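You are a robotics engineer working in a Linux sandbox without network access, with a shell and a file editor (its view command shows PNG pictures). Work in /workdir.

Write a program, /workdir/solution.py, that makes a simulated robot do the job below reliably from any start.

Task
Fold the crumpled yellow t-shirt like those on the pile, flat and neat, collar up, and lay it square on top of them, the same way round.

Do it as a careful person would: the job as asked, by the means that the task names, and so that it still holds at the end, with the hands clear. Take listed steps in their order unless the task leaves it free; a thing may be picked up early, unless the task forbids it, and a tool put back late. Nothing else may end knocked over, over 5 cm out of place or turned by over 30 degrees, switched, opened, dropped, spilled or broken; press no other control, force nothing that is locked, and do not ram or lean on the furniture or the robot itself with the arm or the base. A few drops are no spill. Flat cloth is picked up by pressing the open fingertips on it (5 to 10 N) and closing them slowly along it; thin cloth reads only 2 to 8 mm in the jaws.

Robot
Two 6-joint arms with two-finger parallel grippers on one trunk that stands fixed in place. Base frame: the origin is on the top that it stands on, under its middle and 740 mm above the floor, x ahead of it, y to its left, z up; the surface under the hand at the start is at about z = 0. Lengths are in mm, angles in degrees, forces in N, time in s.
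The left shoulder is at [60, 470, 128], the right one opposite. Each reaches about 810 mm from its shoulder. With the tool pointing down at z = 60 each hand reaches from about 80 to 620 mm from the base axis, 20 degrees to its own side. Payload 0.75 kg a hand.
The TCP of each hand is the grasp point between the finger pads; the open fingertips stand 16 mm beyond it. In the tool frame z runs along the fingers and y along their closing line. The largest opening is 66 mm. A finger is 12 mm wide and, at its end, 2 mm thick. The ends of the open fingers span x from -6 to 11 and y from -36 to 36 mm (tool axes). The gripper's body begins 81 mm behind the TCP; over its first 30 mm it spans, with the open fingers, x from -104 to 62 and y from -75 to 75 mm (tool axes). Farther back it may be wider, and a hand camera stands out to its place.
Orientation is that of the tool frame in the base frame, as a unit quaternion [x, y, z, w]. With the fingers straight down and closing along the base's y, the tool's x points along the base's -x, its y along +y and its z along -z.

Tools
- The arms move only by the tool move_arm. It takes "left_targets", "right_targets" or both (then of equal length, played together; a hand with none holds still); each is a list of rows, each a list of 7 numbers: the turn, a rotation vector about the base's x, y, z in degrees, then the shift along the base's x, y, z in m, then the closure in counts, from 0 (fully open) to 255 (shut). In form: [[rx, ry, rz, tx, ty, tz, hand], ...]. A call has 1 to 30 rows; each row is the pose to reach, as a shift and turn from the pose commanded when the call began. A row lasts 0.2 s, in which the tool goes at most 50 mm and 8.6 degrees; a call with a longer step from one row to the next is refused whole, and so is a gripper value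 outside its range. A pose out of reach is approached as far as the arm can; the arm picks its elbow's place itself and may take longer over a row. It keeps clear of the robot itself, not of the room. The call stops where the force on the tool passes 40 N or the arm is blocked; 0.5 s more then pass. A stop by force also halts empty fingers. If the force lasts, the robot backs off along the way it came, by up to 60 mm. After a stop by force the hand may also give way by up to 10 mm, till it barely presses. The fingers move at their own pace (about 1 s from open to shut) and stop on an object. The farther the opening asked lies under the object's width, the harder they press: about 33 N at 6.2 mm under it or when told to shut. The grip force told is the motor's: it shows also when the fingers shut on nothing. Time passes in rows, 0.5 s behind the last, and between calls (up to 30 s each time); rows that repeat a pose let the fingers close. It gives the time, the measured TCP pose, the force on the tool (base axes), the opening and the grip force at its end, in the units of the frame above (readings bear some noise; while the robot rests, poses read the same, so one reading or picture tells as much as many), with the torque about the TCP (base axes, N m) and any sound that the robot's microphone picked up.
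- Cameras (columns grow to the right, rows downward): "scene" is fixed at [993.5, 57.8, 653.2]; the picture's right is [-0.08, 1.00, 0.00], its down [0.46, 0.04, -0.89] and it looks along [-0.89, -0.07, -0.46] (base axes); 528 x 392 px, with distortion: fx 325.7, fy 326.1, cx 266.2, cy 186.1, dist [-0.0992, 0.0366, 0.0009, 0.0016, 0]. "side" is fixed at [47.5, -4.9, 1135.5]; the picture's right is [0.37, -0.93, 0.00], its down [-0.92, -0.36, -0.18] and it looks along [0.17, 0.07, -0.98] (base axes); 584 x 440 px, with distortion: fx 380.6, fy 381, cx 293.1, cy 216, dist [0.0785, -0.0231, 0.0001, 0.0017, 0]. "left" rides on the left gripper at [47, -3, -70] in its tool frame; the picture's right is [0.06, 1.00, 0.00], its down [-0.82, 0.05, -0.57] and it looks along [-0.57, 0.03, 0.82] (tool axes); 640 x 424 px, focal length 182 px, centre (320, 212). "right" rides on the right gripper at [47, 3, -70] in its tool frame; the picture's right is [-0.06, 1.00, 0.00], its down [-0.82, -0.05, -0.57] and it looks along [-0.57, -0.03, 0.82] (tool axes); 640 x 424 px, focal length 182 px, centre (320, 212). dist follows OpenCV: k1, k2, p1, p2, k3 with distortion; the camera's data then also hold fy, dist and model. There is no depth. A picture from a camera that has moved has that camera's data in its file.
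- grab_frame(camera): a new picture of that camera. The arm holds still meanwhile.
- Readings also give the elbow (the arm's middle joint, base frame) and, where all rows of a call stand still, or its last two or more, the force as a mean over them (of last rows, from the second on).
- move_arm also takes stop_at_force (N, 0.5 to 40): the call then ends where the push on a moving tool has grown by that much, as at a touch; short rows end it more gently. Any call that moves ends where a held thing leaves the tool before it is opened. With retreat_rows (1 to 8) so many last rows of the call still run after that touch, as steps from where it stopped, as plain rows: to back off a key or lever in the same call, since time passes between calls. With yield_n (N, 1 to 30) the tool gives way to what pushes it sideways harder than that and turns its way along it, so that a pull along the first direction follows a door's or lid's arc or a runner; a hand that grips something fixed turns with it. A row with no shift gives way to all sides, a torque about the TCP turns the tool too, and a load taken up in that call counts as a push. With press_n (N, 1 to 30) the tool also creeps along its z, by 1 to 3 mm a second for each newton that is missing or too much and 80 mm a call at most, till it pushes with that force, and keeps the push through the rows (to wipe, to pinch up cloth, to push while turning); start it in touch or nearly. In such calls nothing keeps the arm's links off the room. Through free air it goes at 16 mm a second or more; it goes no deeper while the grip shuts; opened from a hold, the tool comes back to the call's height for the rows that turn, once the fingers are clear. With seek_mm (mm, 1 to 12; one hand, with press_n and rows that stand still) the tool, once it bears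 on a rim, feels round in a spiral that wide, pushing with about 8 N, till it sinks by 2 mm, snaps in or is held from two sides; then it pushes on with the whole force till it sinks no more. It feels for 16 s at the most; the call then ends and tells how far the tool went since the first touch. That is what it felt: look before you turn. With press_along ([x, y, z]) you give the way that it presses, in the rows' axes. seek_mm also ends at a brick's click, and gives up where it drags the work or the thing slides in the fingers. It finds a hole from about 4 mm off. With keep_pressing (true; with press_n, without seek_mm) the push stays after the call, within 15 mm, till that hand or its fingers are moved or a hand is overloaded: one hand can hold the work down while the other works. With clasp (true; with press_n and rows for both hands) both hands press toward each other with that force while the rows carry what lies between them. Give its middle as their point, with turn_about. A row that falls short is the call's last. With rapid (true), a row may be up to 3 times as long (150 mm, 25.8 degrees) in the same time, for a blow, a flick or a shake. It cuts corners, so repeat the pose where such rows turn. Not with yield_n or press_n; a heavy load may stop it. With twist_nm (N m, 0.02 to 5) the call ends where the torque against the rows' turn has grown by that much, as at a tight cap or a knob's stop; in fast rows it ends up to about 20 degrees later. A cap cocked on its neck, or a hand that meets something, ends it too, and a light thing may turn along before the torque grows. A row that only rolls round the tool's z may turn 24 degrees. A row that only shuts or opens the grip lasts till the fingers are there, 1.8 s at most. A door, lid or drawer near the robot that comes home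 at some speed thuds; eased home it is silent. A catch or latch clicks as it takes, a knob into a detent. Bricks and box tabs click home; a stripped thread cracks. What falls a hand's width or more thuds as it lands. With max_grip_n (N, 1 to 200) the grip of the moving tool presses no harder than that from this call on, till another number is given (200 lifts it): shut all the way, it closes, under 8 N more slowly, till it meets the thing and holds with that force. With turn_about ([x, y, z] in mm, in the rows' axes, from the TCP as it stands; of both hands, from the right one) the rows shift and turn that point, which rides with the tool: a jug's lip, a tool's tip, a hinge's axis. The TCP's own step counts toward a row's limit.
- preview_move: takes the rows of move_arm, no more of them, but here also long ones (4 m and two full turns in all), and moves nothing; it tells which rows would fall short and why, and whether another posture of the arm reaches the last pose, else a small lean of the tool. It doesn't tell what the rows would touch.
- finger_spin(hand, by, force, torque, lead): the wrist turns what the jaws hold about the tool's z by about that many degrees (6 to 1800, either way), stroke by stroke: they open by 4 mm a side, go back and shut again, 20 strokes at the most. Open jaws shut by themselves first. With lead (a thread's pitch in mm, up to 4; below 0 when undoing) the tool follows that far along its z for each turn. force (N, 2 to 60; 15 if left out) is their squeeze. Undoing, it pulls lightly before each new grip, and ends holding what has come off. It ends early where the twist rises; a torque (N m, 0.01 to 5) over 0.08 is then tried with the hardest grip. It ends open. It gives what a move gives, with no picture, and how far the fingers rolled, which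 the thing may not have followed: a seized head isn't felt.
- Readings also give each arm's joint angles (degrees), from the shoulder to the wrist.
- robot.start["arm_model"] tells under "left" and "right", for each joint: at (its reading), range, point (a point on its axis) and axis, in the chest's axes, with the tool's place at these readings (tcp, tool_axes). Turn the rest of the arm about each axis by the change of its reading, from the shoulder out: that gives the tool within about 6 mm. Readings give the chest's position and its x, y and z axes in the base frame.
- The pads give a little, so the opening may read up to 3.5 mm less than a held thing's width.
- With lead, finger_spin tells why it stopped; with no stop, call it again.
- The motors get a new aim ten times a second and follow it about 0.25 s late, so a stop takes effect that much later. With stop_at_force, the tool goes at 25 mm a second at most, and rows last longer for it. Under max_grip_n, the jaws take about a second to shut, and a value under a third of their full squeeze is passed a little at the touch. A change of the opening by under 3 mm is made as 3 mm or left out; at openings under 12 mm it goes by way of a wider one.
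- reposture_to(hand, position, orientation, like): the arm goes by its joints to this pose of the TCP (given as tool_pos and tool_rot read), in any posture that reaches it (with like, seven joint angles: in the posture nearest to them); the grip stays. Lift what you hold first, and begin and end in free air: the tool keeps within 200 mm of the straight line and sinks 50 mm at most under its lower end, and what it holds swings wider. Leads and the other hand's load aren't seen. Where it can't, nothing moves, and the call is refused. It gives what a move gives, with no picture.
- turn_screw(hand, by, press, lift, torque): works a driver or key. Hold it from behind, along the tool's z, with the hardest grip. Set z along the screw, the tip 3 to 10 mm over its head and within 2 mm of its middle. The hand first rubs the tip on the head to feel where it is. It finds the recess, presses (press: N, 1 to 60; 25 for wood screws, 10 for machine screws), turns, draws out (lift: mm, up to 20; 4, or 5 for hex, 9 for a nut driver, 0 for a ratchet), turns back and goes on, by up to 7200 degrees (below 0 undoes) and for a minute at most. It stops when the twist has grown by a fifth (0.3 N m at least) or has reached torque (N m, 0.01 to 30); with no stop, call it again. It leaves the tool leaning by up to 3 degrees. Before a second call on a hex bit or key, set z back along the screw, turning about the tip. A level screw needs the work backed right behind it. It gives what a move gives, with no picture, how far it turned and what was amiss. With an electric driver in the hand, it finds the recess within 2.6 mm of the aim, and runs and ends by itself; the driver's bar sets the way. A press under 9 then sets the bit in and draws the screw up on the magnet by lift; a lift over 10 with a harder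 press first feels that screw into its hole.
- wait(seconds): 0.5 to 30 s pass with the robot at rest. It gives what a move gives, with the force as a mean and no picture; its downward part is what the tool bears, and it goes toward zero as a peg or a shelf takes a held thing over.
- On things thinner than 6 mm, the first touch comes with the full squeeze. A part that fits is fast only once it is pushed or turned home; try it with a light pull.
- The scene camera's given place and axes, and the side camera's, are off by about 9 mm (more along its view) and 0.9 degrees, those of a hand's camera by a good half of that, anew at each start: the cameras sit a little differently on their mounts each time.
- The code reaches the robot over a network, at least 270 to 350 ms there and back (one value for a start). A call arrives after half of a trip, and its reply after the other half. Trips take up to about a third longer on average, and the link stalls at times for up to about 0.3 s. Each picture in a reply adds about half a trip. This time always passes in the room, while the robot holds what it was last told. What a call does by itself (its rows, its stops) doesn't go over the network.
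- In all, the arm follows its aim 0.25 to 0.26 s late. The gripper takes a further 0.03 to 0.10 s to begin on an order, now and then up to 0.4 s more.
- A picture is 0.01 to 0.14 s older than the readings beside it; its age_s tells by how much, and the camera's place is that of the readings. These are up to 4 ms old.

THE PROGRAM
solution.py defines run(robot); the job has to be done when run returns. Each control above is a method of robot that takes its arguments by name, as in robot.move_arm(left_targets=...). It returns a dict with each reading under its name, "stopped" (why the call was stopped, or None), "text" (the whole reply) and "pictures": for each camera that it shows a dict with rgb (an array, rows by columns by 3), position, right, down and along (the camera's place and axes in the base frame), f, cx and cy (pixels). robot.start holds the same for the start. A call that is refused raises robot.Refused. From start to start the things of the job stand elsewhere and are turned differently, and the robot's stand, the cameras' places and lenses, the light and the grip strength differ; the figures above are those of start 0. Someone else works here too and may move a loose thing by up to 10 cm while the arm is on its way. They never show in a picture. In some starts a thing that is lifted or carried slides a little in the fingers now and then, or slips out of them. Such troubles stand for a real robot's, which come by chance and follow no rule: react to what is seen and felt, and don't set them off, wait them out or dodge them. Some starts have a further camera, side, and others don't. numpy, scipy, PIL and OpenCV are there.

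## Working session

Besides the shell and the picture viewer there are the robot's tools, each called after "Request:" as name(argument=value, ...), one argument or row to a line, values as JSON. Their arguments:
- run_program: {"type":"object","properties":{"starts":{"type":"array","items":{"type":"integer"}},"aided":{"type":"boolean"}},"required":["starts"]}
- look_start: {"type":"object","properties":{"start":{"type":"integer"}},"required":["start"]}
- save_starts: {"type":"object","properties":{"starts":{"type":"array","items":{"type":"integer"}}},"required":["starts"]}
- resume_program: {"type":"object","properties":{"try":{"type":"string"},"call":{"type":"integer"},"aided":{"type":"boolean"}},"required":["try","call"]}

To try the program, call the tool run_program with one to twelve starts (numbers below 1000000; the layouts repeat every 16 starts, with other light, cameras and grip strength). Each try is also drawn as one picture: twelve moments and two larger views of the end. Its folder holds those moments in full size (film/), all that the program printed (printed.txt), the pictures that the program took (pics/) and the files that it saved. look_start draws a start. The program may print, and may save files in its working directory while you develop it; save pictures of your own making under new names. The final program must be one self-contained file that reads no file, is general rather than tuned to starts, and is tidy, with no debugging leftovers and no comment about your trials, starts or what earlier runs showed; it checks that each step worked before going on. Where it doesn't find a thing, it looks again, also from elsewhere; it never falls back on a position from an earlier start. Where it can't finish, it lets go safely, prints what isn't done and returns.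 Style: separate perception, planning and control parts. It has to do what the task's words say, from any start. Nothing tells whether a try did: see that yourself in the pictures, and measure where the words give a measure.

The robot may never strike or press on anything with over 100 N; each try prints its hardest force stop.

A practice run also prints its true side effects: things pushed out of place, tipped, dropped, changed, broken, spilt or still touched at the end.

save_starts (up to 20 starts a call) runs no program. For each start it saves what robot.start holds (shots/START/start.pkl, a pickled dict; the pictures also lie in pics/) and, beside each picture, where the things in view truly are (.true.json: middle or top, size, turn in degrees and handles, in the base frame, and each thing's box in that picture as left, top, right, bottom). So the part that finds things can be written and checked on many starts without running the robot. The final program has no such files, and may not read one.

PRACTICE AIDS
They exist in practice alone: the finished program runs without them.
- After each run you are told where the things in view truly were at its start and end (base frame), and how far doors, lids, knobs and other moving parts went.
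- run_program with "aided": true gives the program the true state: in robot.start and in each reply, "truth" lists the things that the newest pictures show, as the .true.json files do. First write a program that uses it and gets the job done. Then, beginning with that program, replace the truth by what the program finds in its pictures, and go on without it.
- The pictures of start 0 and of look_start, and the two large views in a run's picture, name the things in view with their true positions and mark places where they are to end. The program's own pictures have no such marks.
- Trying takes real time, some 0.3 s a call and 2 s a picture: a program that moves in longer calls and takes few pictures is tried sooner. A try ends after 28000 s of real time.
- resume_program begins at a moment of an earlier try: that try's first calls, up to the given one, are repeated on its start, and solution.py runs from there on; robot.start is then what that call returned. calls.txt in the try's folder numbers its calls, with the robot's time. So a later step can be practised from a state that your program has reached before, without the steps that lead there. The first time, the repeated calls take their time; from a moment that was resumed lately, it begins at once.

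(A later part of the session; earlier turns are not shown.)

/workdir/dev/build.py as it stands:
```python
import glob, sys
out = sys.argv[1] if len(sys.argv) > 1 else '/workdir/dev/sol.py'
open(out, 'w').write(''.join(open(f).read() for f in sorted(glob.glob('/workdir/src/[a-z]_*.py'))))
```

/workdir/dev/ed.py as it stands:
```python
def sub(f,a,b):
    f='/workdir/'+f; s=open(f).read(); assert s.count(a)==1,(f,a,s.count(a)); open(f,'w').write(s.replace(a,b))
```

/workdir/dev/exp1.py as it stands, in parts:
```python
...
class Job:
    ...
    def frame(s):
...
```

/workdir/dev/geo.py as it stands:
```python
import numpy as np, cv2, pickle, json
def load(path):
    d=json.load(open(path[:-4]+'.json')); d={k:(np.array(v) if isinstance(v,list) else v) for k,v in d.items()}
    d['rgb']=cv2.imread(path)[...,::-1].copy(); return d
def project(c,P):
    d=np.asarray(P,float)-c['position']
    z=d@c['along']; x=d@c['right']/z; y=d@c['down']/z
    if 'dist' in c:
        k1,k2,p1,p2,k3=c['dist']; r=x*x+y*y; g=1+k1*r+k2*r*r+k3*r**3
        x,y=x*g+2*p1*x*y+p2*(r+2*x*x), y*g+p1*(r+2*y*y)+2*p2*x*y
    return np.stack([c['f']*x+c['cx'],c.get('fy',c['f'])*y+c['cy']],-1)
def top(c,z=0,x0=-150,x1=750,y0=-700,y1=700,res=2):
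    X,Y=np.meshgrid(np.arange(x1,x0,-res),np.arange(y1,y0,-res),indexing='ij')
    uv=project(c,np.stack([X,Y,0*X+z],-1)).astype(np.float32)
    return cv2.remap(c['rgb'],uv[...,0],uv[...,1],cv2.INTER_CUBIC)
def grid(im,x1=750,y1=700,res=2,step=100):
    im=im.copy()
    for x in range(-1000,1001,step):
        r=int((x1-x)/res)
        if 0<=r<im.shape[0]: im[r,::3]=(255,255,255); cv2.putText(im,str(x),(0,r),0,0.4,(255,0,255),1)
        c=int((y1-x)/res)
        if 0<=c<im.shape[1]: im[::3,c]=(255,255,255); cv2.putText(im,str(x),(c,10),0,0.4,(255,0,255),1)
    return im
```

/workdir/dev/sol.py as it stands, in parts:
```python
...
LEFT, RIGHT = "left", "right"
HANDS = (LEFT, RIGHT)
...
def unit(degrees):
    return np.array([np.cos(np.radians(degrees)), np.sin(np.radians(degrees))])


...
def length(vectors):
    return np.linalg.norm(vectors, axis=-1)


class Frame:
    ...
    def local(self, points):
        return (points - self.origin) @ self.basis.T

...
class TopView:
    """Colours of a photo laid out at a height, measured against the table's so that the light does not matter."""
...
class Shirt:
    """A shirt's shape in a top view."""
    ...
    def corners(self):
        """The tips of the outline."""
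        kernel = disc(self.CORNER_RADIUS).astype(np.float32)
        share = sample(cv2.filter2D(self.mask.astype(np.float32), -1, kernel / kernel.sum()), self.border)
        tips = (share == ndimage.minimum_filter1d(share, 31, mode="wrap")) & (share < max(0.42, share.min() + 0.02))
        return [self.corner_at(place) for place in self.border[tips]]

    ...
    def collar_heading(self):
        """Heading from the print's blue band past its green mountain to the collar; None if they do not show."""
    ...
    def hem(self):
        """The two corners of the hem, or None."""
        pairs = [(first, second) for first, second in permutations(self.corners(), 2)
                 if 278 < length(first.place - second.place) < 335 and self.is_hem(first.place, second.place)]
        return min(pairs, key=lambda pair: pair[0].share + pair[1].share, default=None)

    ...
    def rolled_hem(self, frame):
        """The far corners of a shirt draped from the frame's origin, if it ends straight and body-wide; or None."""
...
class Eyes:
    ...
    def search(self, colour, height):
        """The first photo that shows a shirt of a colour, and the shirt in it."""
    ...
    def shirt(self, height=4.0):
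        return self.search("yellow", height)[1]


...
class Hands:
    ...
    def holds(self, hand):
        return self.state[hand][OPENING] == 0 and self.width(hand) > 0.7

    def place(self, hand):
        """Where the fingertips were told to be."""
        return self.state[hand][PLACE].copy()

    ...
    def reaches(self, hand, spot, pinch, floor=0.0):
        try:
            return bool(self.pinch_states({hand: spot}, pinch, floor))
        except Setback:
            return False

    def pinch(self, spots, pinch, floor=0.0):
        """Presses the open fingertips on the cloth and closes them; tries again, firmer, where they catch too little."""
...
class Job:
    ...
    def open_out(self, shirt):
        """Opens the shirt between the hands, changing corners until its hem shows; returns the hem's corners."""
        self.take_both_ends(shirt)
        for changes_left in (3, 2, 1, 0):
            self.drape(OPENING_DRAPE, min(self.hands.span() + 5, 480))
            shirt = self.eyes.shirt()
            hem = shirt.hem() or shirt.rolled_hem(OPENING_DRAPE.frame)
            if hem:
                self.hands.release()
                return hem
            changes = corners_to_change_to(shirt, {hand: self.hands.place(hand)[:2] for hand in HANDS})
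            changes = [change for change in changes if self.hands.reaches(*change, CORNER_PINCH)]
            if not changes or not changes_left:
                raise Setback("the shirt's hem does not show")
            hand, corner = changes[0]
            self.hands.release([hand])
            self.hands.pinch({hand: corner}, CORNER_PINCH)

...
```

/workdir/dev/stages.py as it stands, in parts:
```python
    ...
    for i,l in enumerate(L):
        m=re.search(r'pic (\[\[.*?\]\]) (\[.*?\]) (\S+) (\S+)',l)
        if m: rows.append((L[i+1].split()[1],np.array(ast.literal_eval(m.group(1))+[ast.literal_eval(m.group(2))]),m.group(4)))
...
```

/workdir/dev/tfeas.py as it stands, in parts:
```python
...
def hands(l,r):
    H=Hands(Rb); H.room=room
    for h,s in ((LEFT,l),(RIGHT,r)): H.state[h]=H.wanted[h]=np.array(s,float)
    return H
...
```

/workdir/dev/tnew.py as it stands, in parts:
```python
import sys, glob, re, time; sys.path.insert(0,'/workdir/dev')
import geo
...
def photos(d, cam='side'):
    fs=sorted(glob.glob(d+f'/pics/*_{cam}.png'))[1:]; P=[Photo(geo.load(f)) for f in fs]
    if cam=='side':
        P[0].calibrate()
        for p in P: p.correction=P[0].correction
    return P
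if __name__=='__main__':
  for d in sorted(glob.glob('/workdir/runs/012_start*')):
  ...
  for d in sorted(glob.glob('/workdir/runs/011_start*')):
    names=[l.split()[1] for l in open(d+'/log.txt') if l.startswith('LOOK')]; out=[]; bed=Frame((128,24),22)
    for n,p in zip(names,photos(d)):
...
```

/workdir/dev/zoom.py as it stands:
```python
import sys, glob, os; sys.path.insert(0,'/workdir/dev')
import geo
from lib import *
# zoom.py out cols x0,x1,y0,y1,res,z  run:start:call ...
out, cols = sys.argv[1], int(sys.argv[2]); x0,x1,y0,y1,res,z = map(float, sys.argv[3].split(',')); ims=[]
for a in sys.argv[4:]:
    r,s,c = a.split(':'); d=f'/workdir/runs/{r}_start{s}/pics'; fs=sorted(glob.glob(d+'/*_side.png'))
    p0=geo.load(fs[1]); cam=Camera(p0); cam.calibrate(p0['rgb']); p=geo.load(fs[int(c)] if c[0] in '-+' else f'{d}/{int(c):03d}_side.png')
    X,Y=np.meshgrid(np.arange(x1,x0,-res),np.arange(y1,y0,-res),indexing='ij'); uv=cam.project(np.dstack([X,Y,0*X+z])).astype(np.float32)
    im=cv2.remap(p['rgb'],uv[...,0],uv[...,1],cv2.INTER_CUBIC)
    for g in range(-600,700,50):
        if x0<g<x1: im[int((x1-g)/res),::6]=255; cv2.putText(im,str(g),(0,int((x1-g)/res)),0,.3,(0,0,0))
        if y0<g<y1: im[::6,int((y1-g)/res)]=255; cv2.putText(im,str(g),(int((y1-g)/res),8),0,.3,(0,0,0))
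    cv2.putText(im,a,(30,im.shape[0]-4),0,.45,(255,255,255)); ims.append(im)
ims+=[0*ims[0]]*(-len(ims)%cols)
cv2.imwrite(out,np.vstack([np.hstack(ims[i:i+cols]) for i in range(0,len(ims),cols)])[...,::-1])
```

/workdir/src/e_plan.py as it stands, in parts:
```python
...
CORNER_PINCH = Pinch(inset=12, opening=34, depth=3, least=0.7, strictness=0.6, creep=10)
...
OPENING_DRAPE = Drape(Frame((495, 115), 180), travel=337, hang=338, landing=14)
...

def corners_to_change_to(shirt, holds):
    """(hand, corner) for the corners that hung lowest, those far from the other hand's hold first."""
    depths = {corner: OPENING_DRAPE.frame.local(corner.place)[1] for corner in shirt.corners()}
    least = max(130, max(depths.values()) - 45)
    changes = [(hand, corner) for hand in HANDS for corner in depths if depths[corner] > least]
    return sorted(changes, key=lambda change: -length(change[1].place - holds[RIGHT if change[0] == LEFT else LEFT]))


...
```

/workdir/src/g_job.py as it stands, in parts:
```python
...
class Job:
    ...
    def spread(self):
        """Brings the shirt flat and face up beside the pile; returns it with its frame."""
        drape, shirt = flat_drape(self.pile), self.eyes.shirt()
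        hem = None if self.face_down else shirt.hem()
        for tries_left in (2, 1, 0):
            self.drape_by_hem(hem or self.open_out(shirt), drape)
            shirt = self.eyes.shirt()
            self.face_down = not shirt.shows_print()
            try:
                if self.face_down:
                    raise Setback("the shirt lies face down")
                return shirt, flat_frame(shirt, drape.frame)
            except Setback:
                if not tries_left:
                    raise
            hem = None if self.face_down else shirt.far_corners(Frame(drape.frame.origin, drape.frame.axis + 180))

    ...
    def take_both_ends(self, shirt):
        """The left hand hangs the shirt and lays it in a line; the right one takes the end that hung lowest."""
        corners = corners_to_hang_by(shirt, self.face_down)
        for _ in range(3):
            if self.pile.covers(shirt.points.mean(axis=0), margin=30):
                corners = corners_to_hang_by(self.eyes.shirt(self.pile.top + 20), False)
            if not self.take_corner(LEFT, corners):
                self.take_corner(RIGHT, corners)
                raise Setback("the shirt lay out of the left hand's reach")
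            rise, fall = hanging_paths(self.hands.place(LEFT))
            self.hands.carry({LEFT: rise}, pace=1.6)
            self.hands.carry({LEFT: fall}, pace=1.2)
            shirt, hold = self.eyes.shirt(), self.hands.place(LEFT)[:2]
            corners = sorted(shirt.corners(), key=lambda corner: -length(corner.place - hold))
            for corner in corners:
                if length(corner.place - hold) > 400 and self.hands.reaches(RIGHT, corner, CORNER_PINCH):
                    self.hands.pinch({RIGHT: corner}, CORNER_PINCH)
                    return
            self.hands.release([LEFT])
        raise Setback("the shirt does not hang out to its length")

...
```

View /workdir/view/a.png

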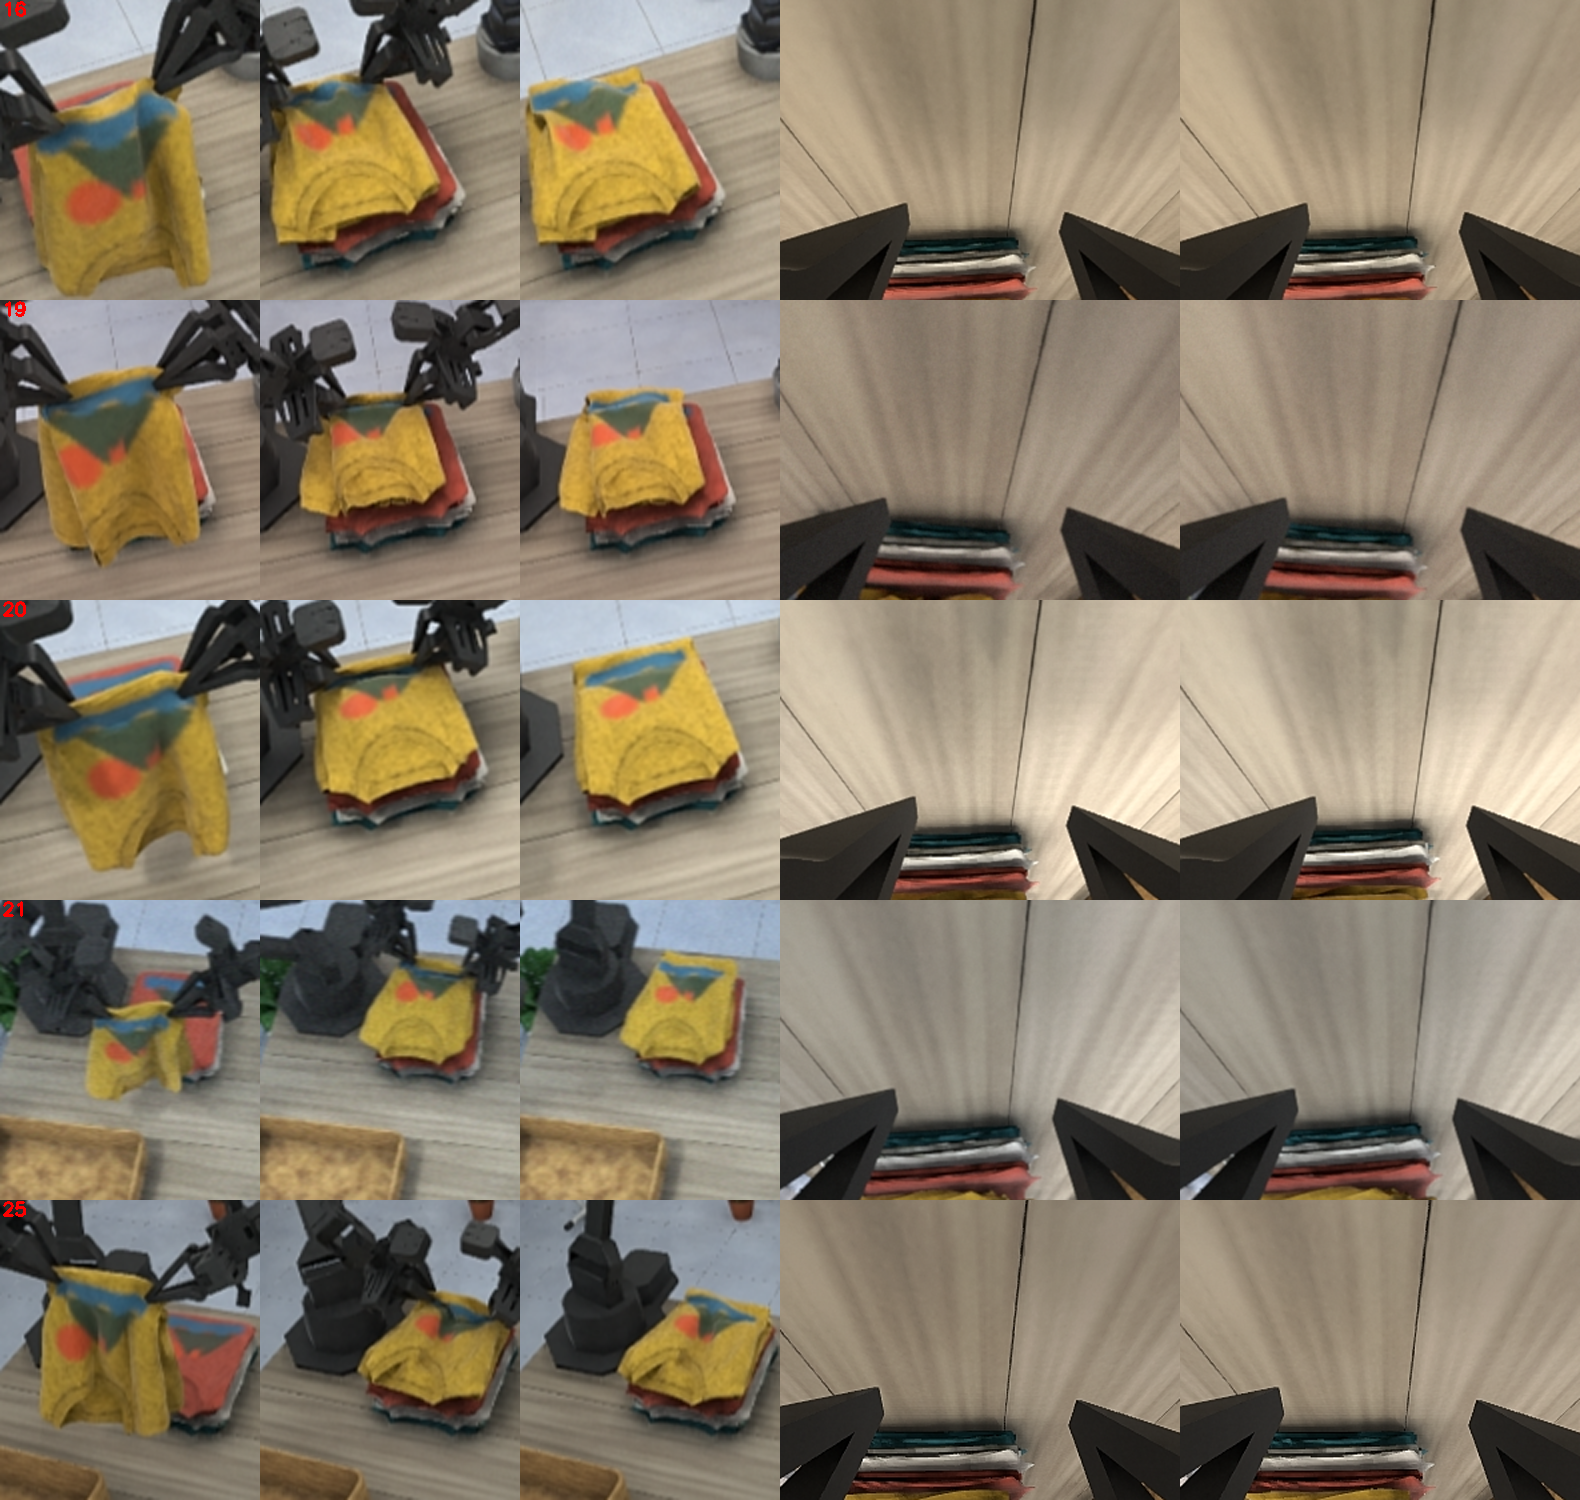

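```bash
cd /workdir && rm -f view/*.png; cat > dev/prof2.py <<'E'
import sys, glob, cv2, numpy as np
run=sys.argv[1]; ims=[]
for s in sys.argv[2:]:
    d=f'/workdir/runs/{run}_start{s}/pics'; lf=sorted(glob.glob(d+'/*_left.png'))[1:]
    for f in lf[:2]:
        im=cv2.resize(cv2.imread(f)[195:315,200:440][::-1,::-1],(400,200),interpolation=cv2.INTER_CUBIC); cv2.putText(im,s,(2,15),0,.6,(0,0,255),2); ims.append(im)
ims+=[0*ims[0]]*(-len(ims)%4)
cv2.imwrite('/workdir/view/a.png',np.vstack([np.hstack(ims[i:i+4]) for i in range(0,len(ims),4)]))
E
python3 dev/prof2.py 013 16 18 19 20 21 22 24 25 26
```

```text
(no output)
```

View /workdir/view/a.png

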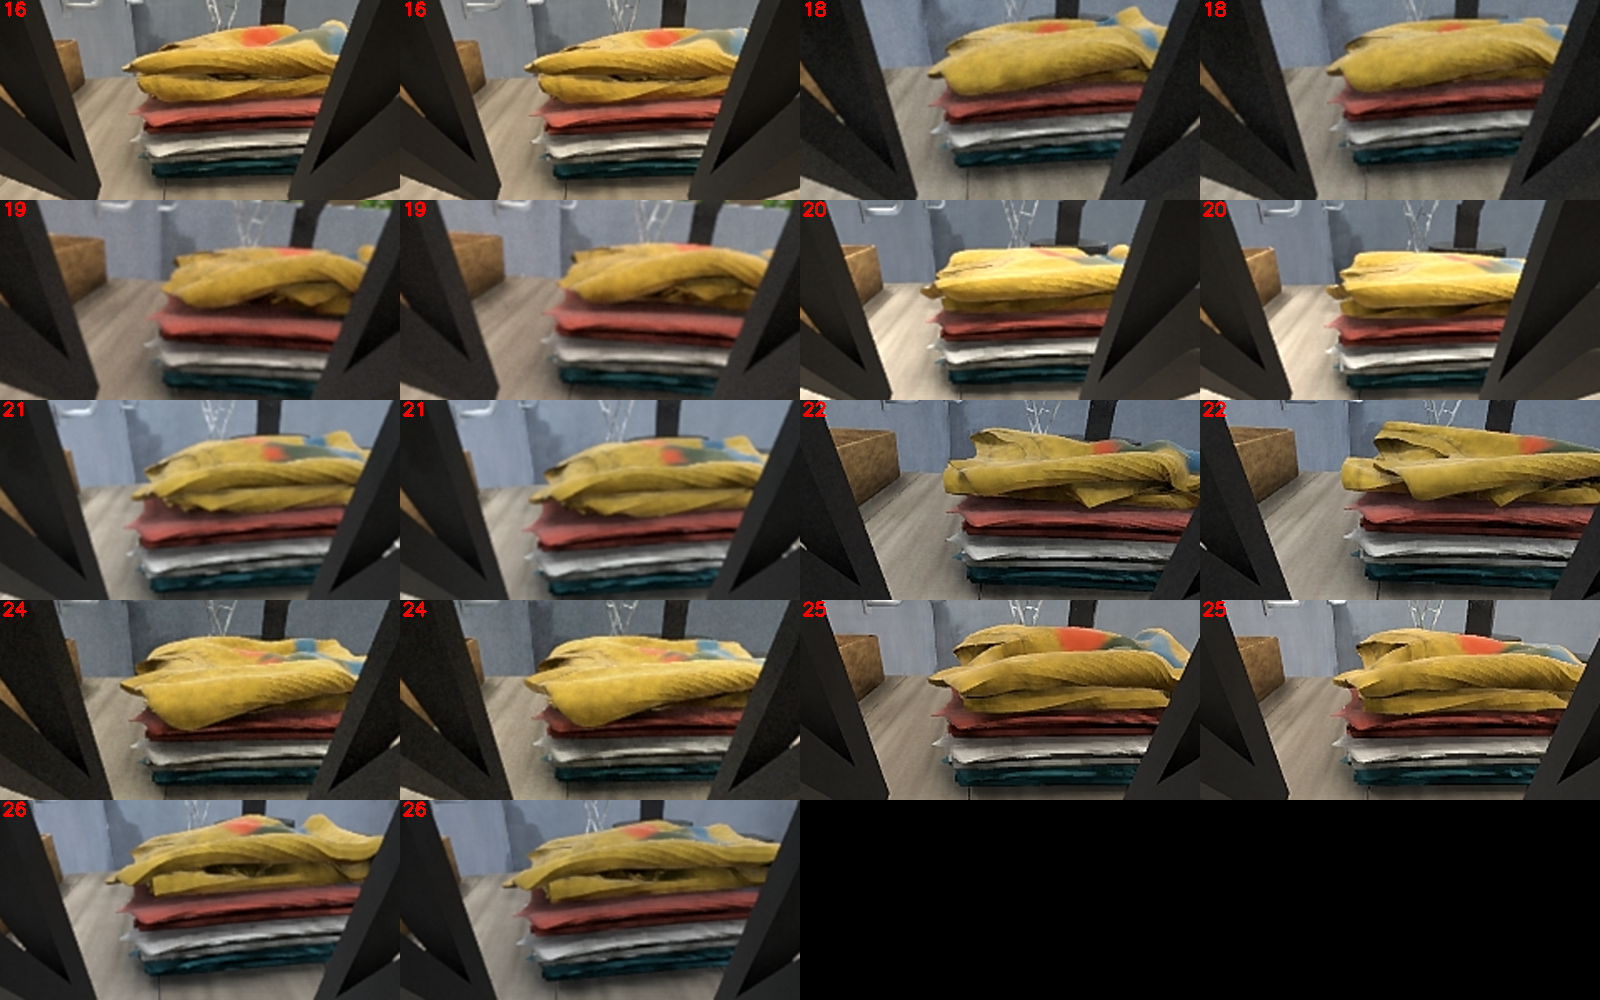

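```bash
cd /workdir && rm -f view/*.png; A=""; for s in 16 19 20 22; do A="$A 013:$s:+5 013:$s:+6 013:$s:+7"; done; ls runs/013_start19/pics/*side.png | xargs -n1 basename | xargs; A=""; for s in 16 19 20 22; do A="$A 013:$s:-8 013:$s:-7 013:$s:-6"; done; python3 dev/zoom.py view/a.png 4 50,590,-150,350,1.25,6 $A
```

```text
000_side.png 002_side.png 003_side.png 008_side.png 016_side.png 023_side.png 033_side.png 043_side.png 053_side.png 054_side.png 065_side.png 068_side.png 071_side.png 089_side.png
```

View /workdir/view/a.png

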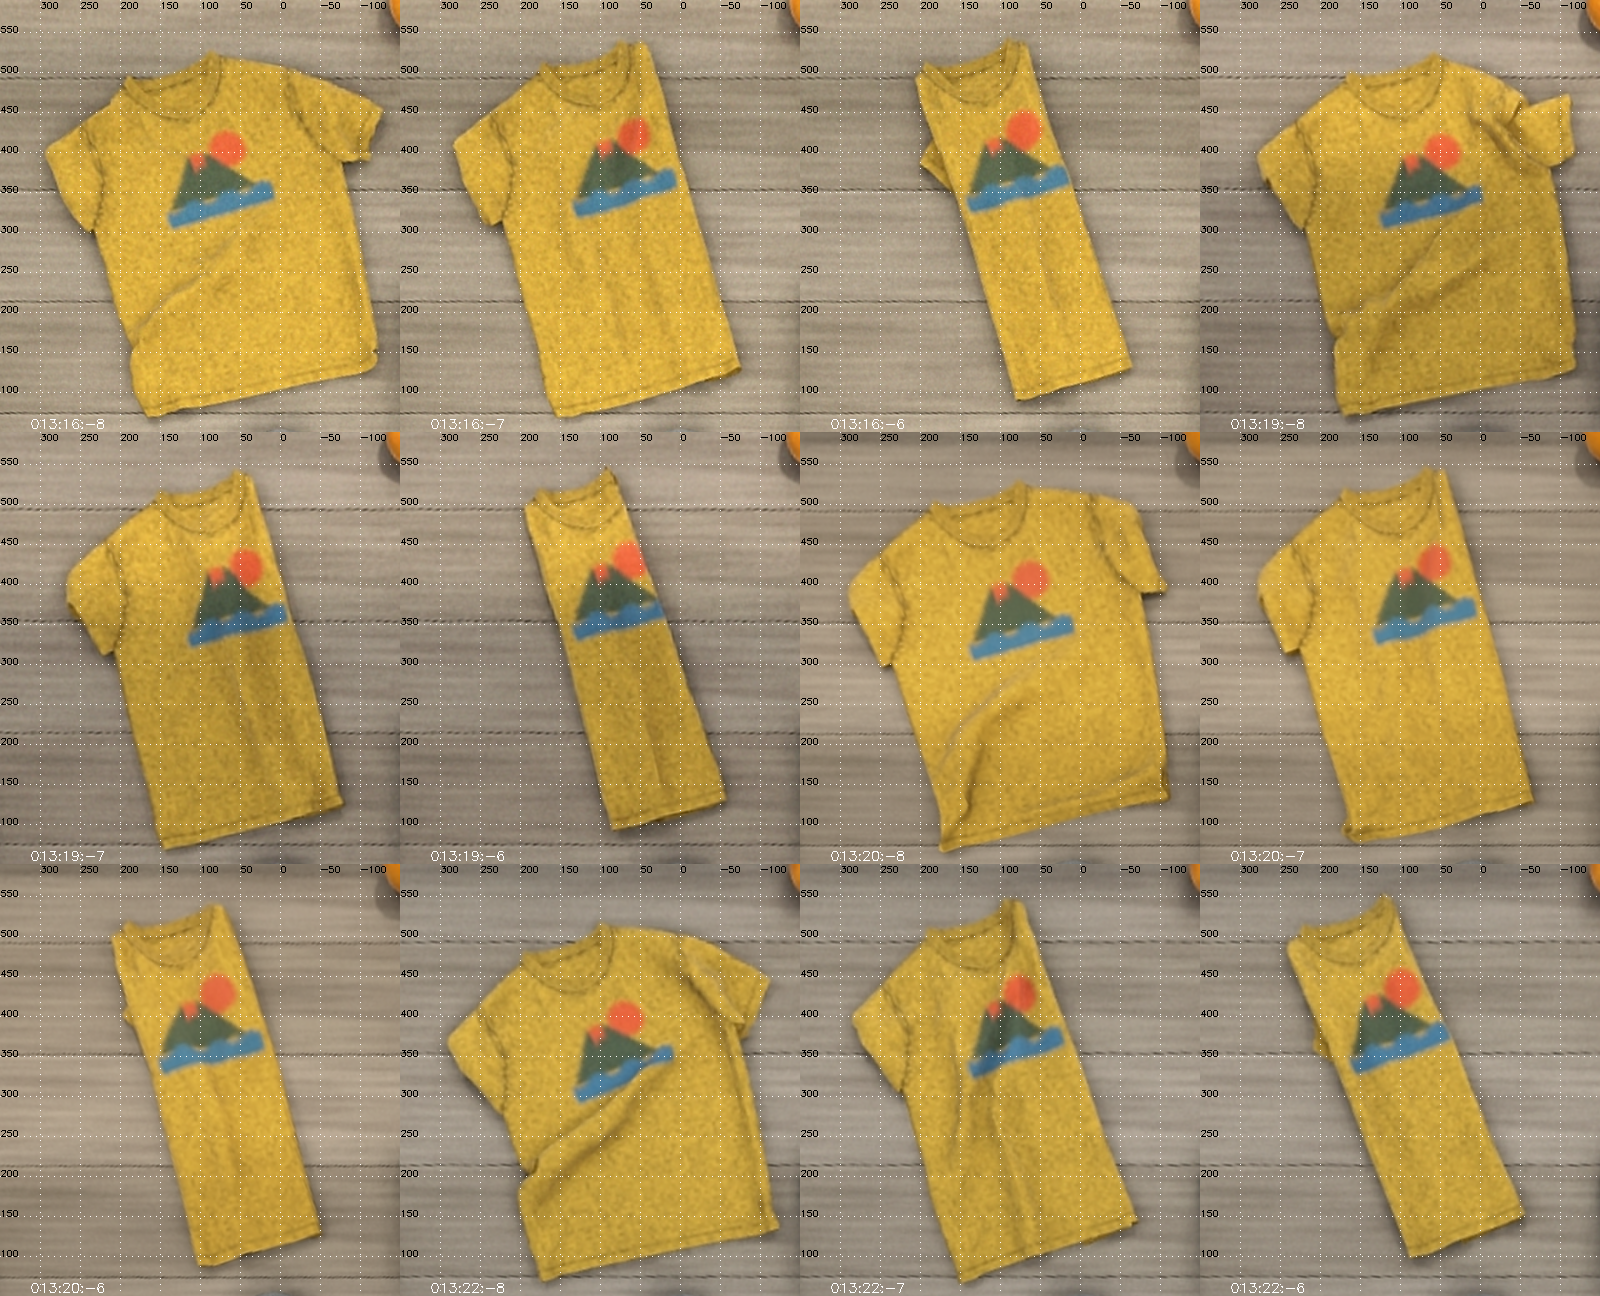

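```bash
cd /workdir && cat > dev/tline.py <<'E'
import sys, glob, re, json; sys.path.insert(0,'/workdir/dev')
from tnew import *
def looks(d):
    """(name, photo, truth corners) for each LOOK"""
    P=photos(d); out=[]; k=-1
    for l in open(d+'/log.txt'):
        if ' pic ' in l: k+=1; tr=np.array(json.loads(re.search(r'\[\[.*?\]\]',l).group(0)),float)
        if l.startswith('LOOK') and k>=0: out.append((l.split()[1],P[k],tr))
    return out
if __name__=='__main__':
  ims=[]
  for d in sorted(glob.glob('/workdir/runs/01[13]_start*')+glob.glob('/workdir/runs/009_start*')):
    for n,p,tr in looks(d):
        if n not in('line','take_both_ends'): continue
        s=Shirt(TopView(p,4.),'yellow'); hold=np.array([330,540]); cs=[c for c in s.corners() if length(c.place-hold)>340]; ch=s.collar_heading()
        im=np.ascontiguousarray(s.view.rgb[::-1,::-1].astype(np.uint8))
        px=lambda q: tuple(map(int,(np.array((380,650))-1-(np.asarray(q,float)[:2]-(-100.,-620.))/2)[::-1]))
        for c in cs: cv2.circle(im,px(c.place),3,(0,255,0),1); cv2.putText(im,str(int(length(c.place-hold))),np.add(px(c.place),(6,3)),0,.3,(255,255,255))
        for k,q in zip(['H1','H2','S1','S2'],tr): cv2.circle(im,px(q),2,(255,0,0),-1); cv2.putText(im,k,np.add(px(q),(-16,0)),0,.3,(0,0,255))
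        if ch is not None: m=s.points.mean(0); cv2.arrowedLine(im,px(m),px(m+60*unit(ch)),(255,0,255))
        im=im[85:235,130:358].copy(); cv2.putText(im,d[14:],(2,145),0,.35,(255,255,255)); ims.append(im)
  ims+=[0*ims[0]]*(-len(ims)%7)
  cv2.imwrite('/workdir/view/a.png',np.vstack([np.hstack(ims[i:i+7]) for i in range(0,len(ims),7)])[...,::-1])
E
rm -f view/*.png; python3 dev/tline.py
```

```text
(no output)
```

View /workdir/view/a.png

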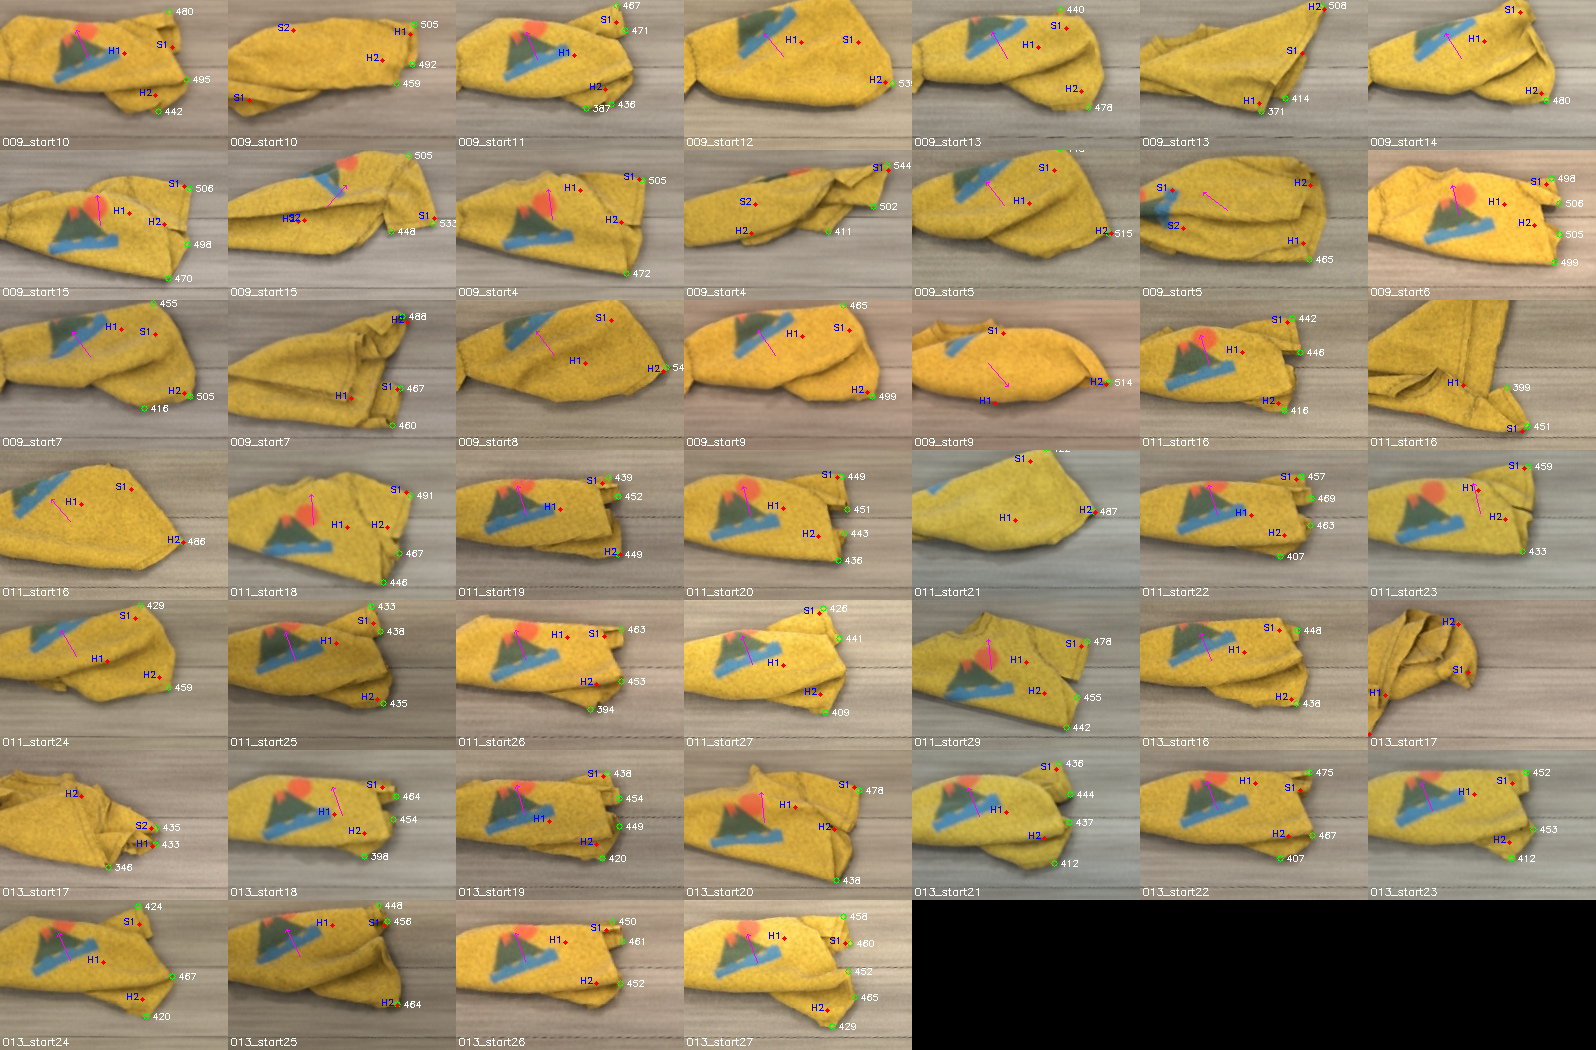

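```bash
cd /workdir && cat > dev/tchange.py <<'E'
import sys; sys.path.insert(0,'/workdir/dev')
from tline import *
ims=[]
for d in sorted(glob.glob('/workdir/runs/01[1345]_start*')):
    for n,p,tr in looks(d):
        if n not in('draped','open_out','apex'): continue
        s=Shirt(TopView(p,4.),'yellow'); F=OPENING_DRAPE.frame
        if s.hem() or s.rolled_hem(F): continue
        L=F.local(s.points); near=s.points[L[:,1]<40]; holds={LEFT:np.array([495,near[:,1].max()]),RIGHT:np.array([495,near[:,1].min()])}
        ch=corners_to_change_to(s,holds)
        im=np.ascontiguousarray(s.view.rgb[::-1,::-1].astype(np.uint8))
        px=lambda q: tuple(map(int,(np.array((380,650))-1-(np.asarray(q,float)[:2]-(-100.,-620.))/2)[::-1]))
        for c in s.corners(): cv2.circle(im,px(c.place),3,(0,255,0),1); cv2.putText(im,str(int(100*c.share)),np.add(px(c.place),(6,3)),0,.3,(255,255,255))
        for k,q in zip(['H1','H2','S1','S2'],tr): cv2.circle(im,px(q),2,(255,0,0),-1); cv2.putText(im,k,np.add(px(q),(-16,0)),0,.3,(0,0,255))
        if ch: cv2.arrowedLine(im,px(holds[ch[0][0]]),px(ch[0][1].place),(255,0,255))
        im=im[55:285,125:440].copy(); cv2.putText(im,d[14:],(2,225),0,.35,(255,255,255)); ims.append(im)
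ims+=[0*ims[0]]*(-len(ims)%5)
cv2.imwrite('/workdir/view/a.png',np.vstack([np.hstack(ims[i:i+5]) for i in range(0,len(ims),5)])[...,::-1])
E
python3 - <<'E'
import sys; sys.path.insert(0,'dev')
from ed import sub
sub('src/e_plan.py','''def corners_to_change_to(shirt, holds):
    """(hand, corner) for the corners that hung lowest, those far from the other hand's hold first."""
    depths = {corner: OPENING_DRAPE.frame.local(corner.place)[1] for corner in shirt.corners()}
    least = max(130, max(depths.values()) - 45)
    changes = [(hand, corner) for hand in HANDS for corner in depths if depths[corner] > least]
    return sorted(changes, key=lambda change: -length(change[1].place - holds[RIGHT if change[0] == LEFT else LEFT]))
''','''def corners_to_open_by(shirt, hold):
    """The corners far from where the shirt hung. That on the collar's side comes first, for it is the other sleeve."""
    collar = shirt.collar_heading()
    pull = np.zeros(2) if collar is None else 0.6 * unit(collar)
    corners = [corner for corner in shirt.corners() if length(corner.place - hold) > 400]
    return sorted(corners, key=lambda corner: -length(corner.place - hold) - corner.place @ pull)


def corners_to_change_to(shirt, holds):
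    """(hand, corner) for the corners that hung low; sharp ones far from the other hand's hold come first."""
    merits = {}
    for corner in shirt.corners():
        depth = OPENING_DRAPE.frame.local(corner.place)[1]
        for hand, other in permutations(HANDS) if depth > 130 else ():
            merits[hand, corner] = length(corner.place - holds[other]) + 0.3 * depth - 500 * corner.share
    return sorted(merits, key=merits.get, reverse=True)
''')
sub('src/g_job.py','''            shirt, hold = self.eyes.shirt(), self.hands.place(LEFT)[:2]
            corners = sorted(shirt.corners(), key=lambda corner: -length(corner.place - hold))
            for corner in corners:
                if length(corner.place - hold) > 400 and self.hands.reaches(RIGHT, corner, CORNER_PINCH):
                    self.hands.pinch({RIGHT: corner}, CORNER_PINCH)
                    return
''','''            shirt, hold = self.eyes.shirt(), self.hands.place(LEFT)[:2]
            for corner in corners_to_open_by(shirt, hold):
                if self.hands.reaches(RIGHT, corner, CORNER_PINCH):
                    self.hands.pinch({RIGHT: corner}, CORNER_PINCH)
                    return
            corners = sorted(shirt.corners(), key=lambda corner: -length(corner.place - hold))
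''')
E
python3 dev/build.py; rm -f view/*.png; python3 dev/tchange.py
```

```text
(no output)
```

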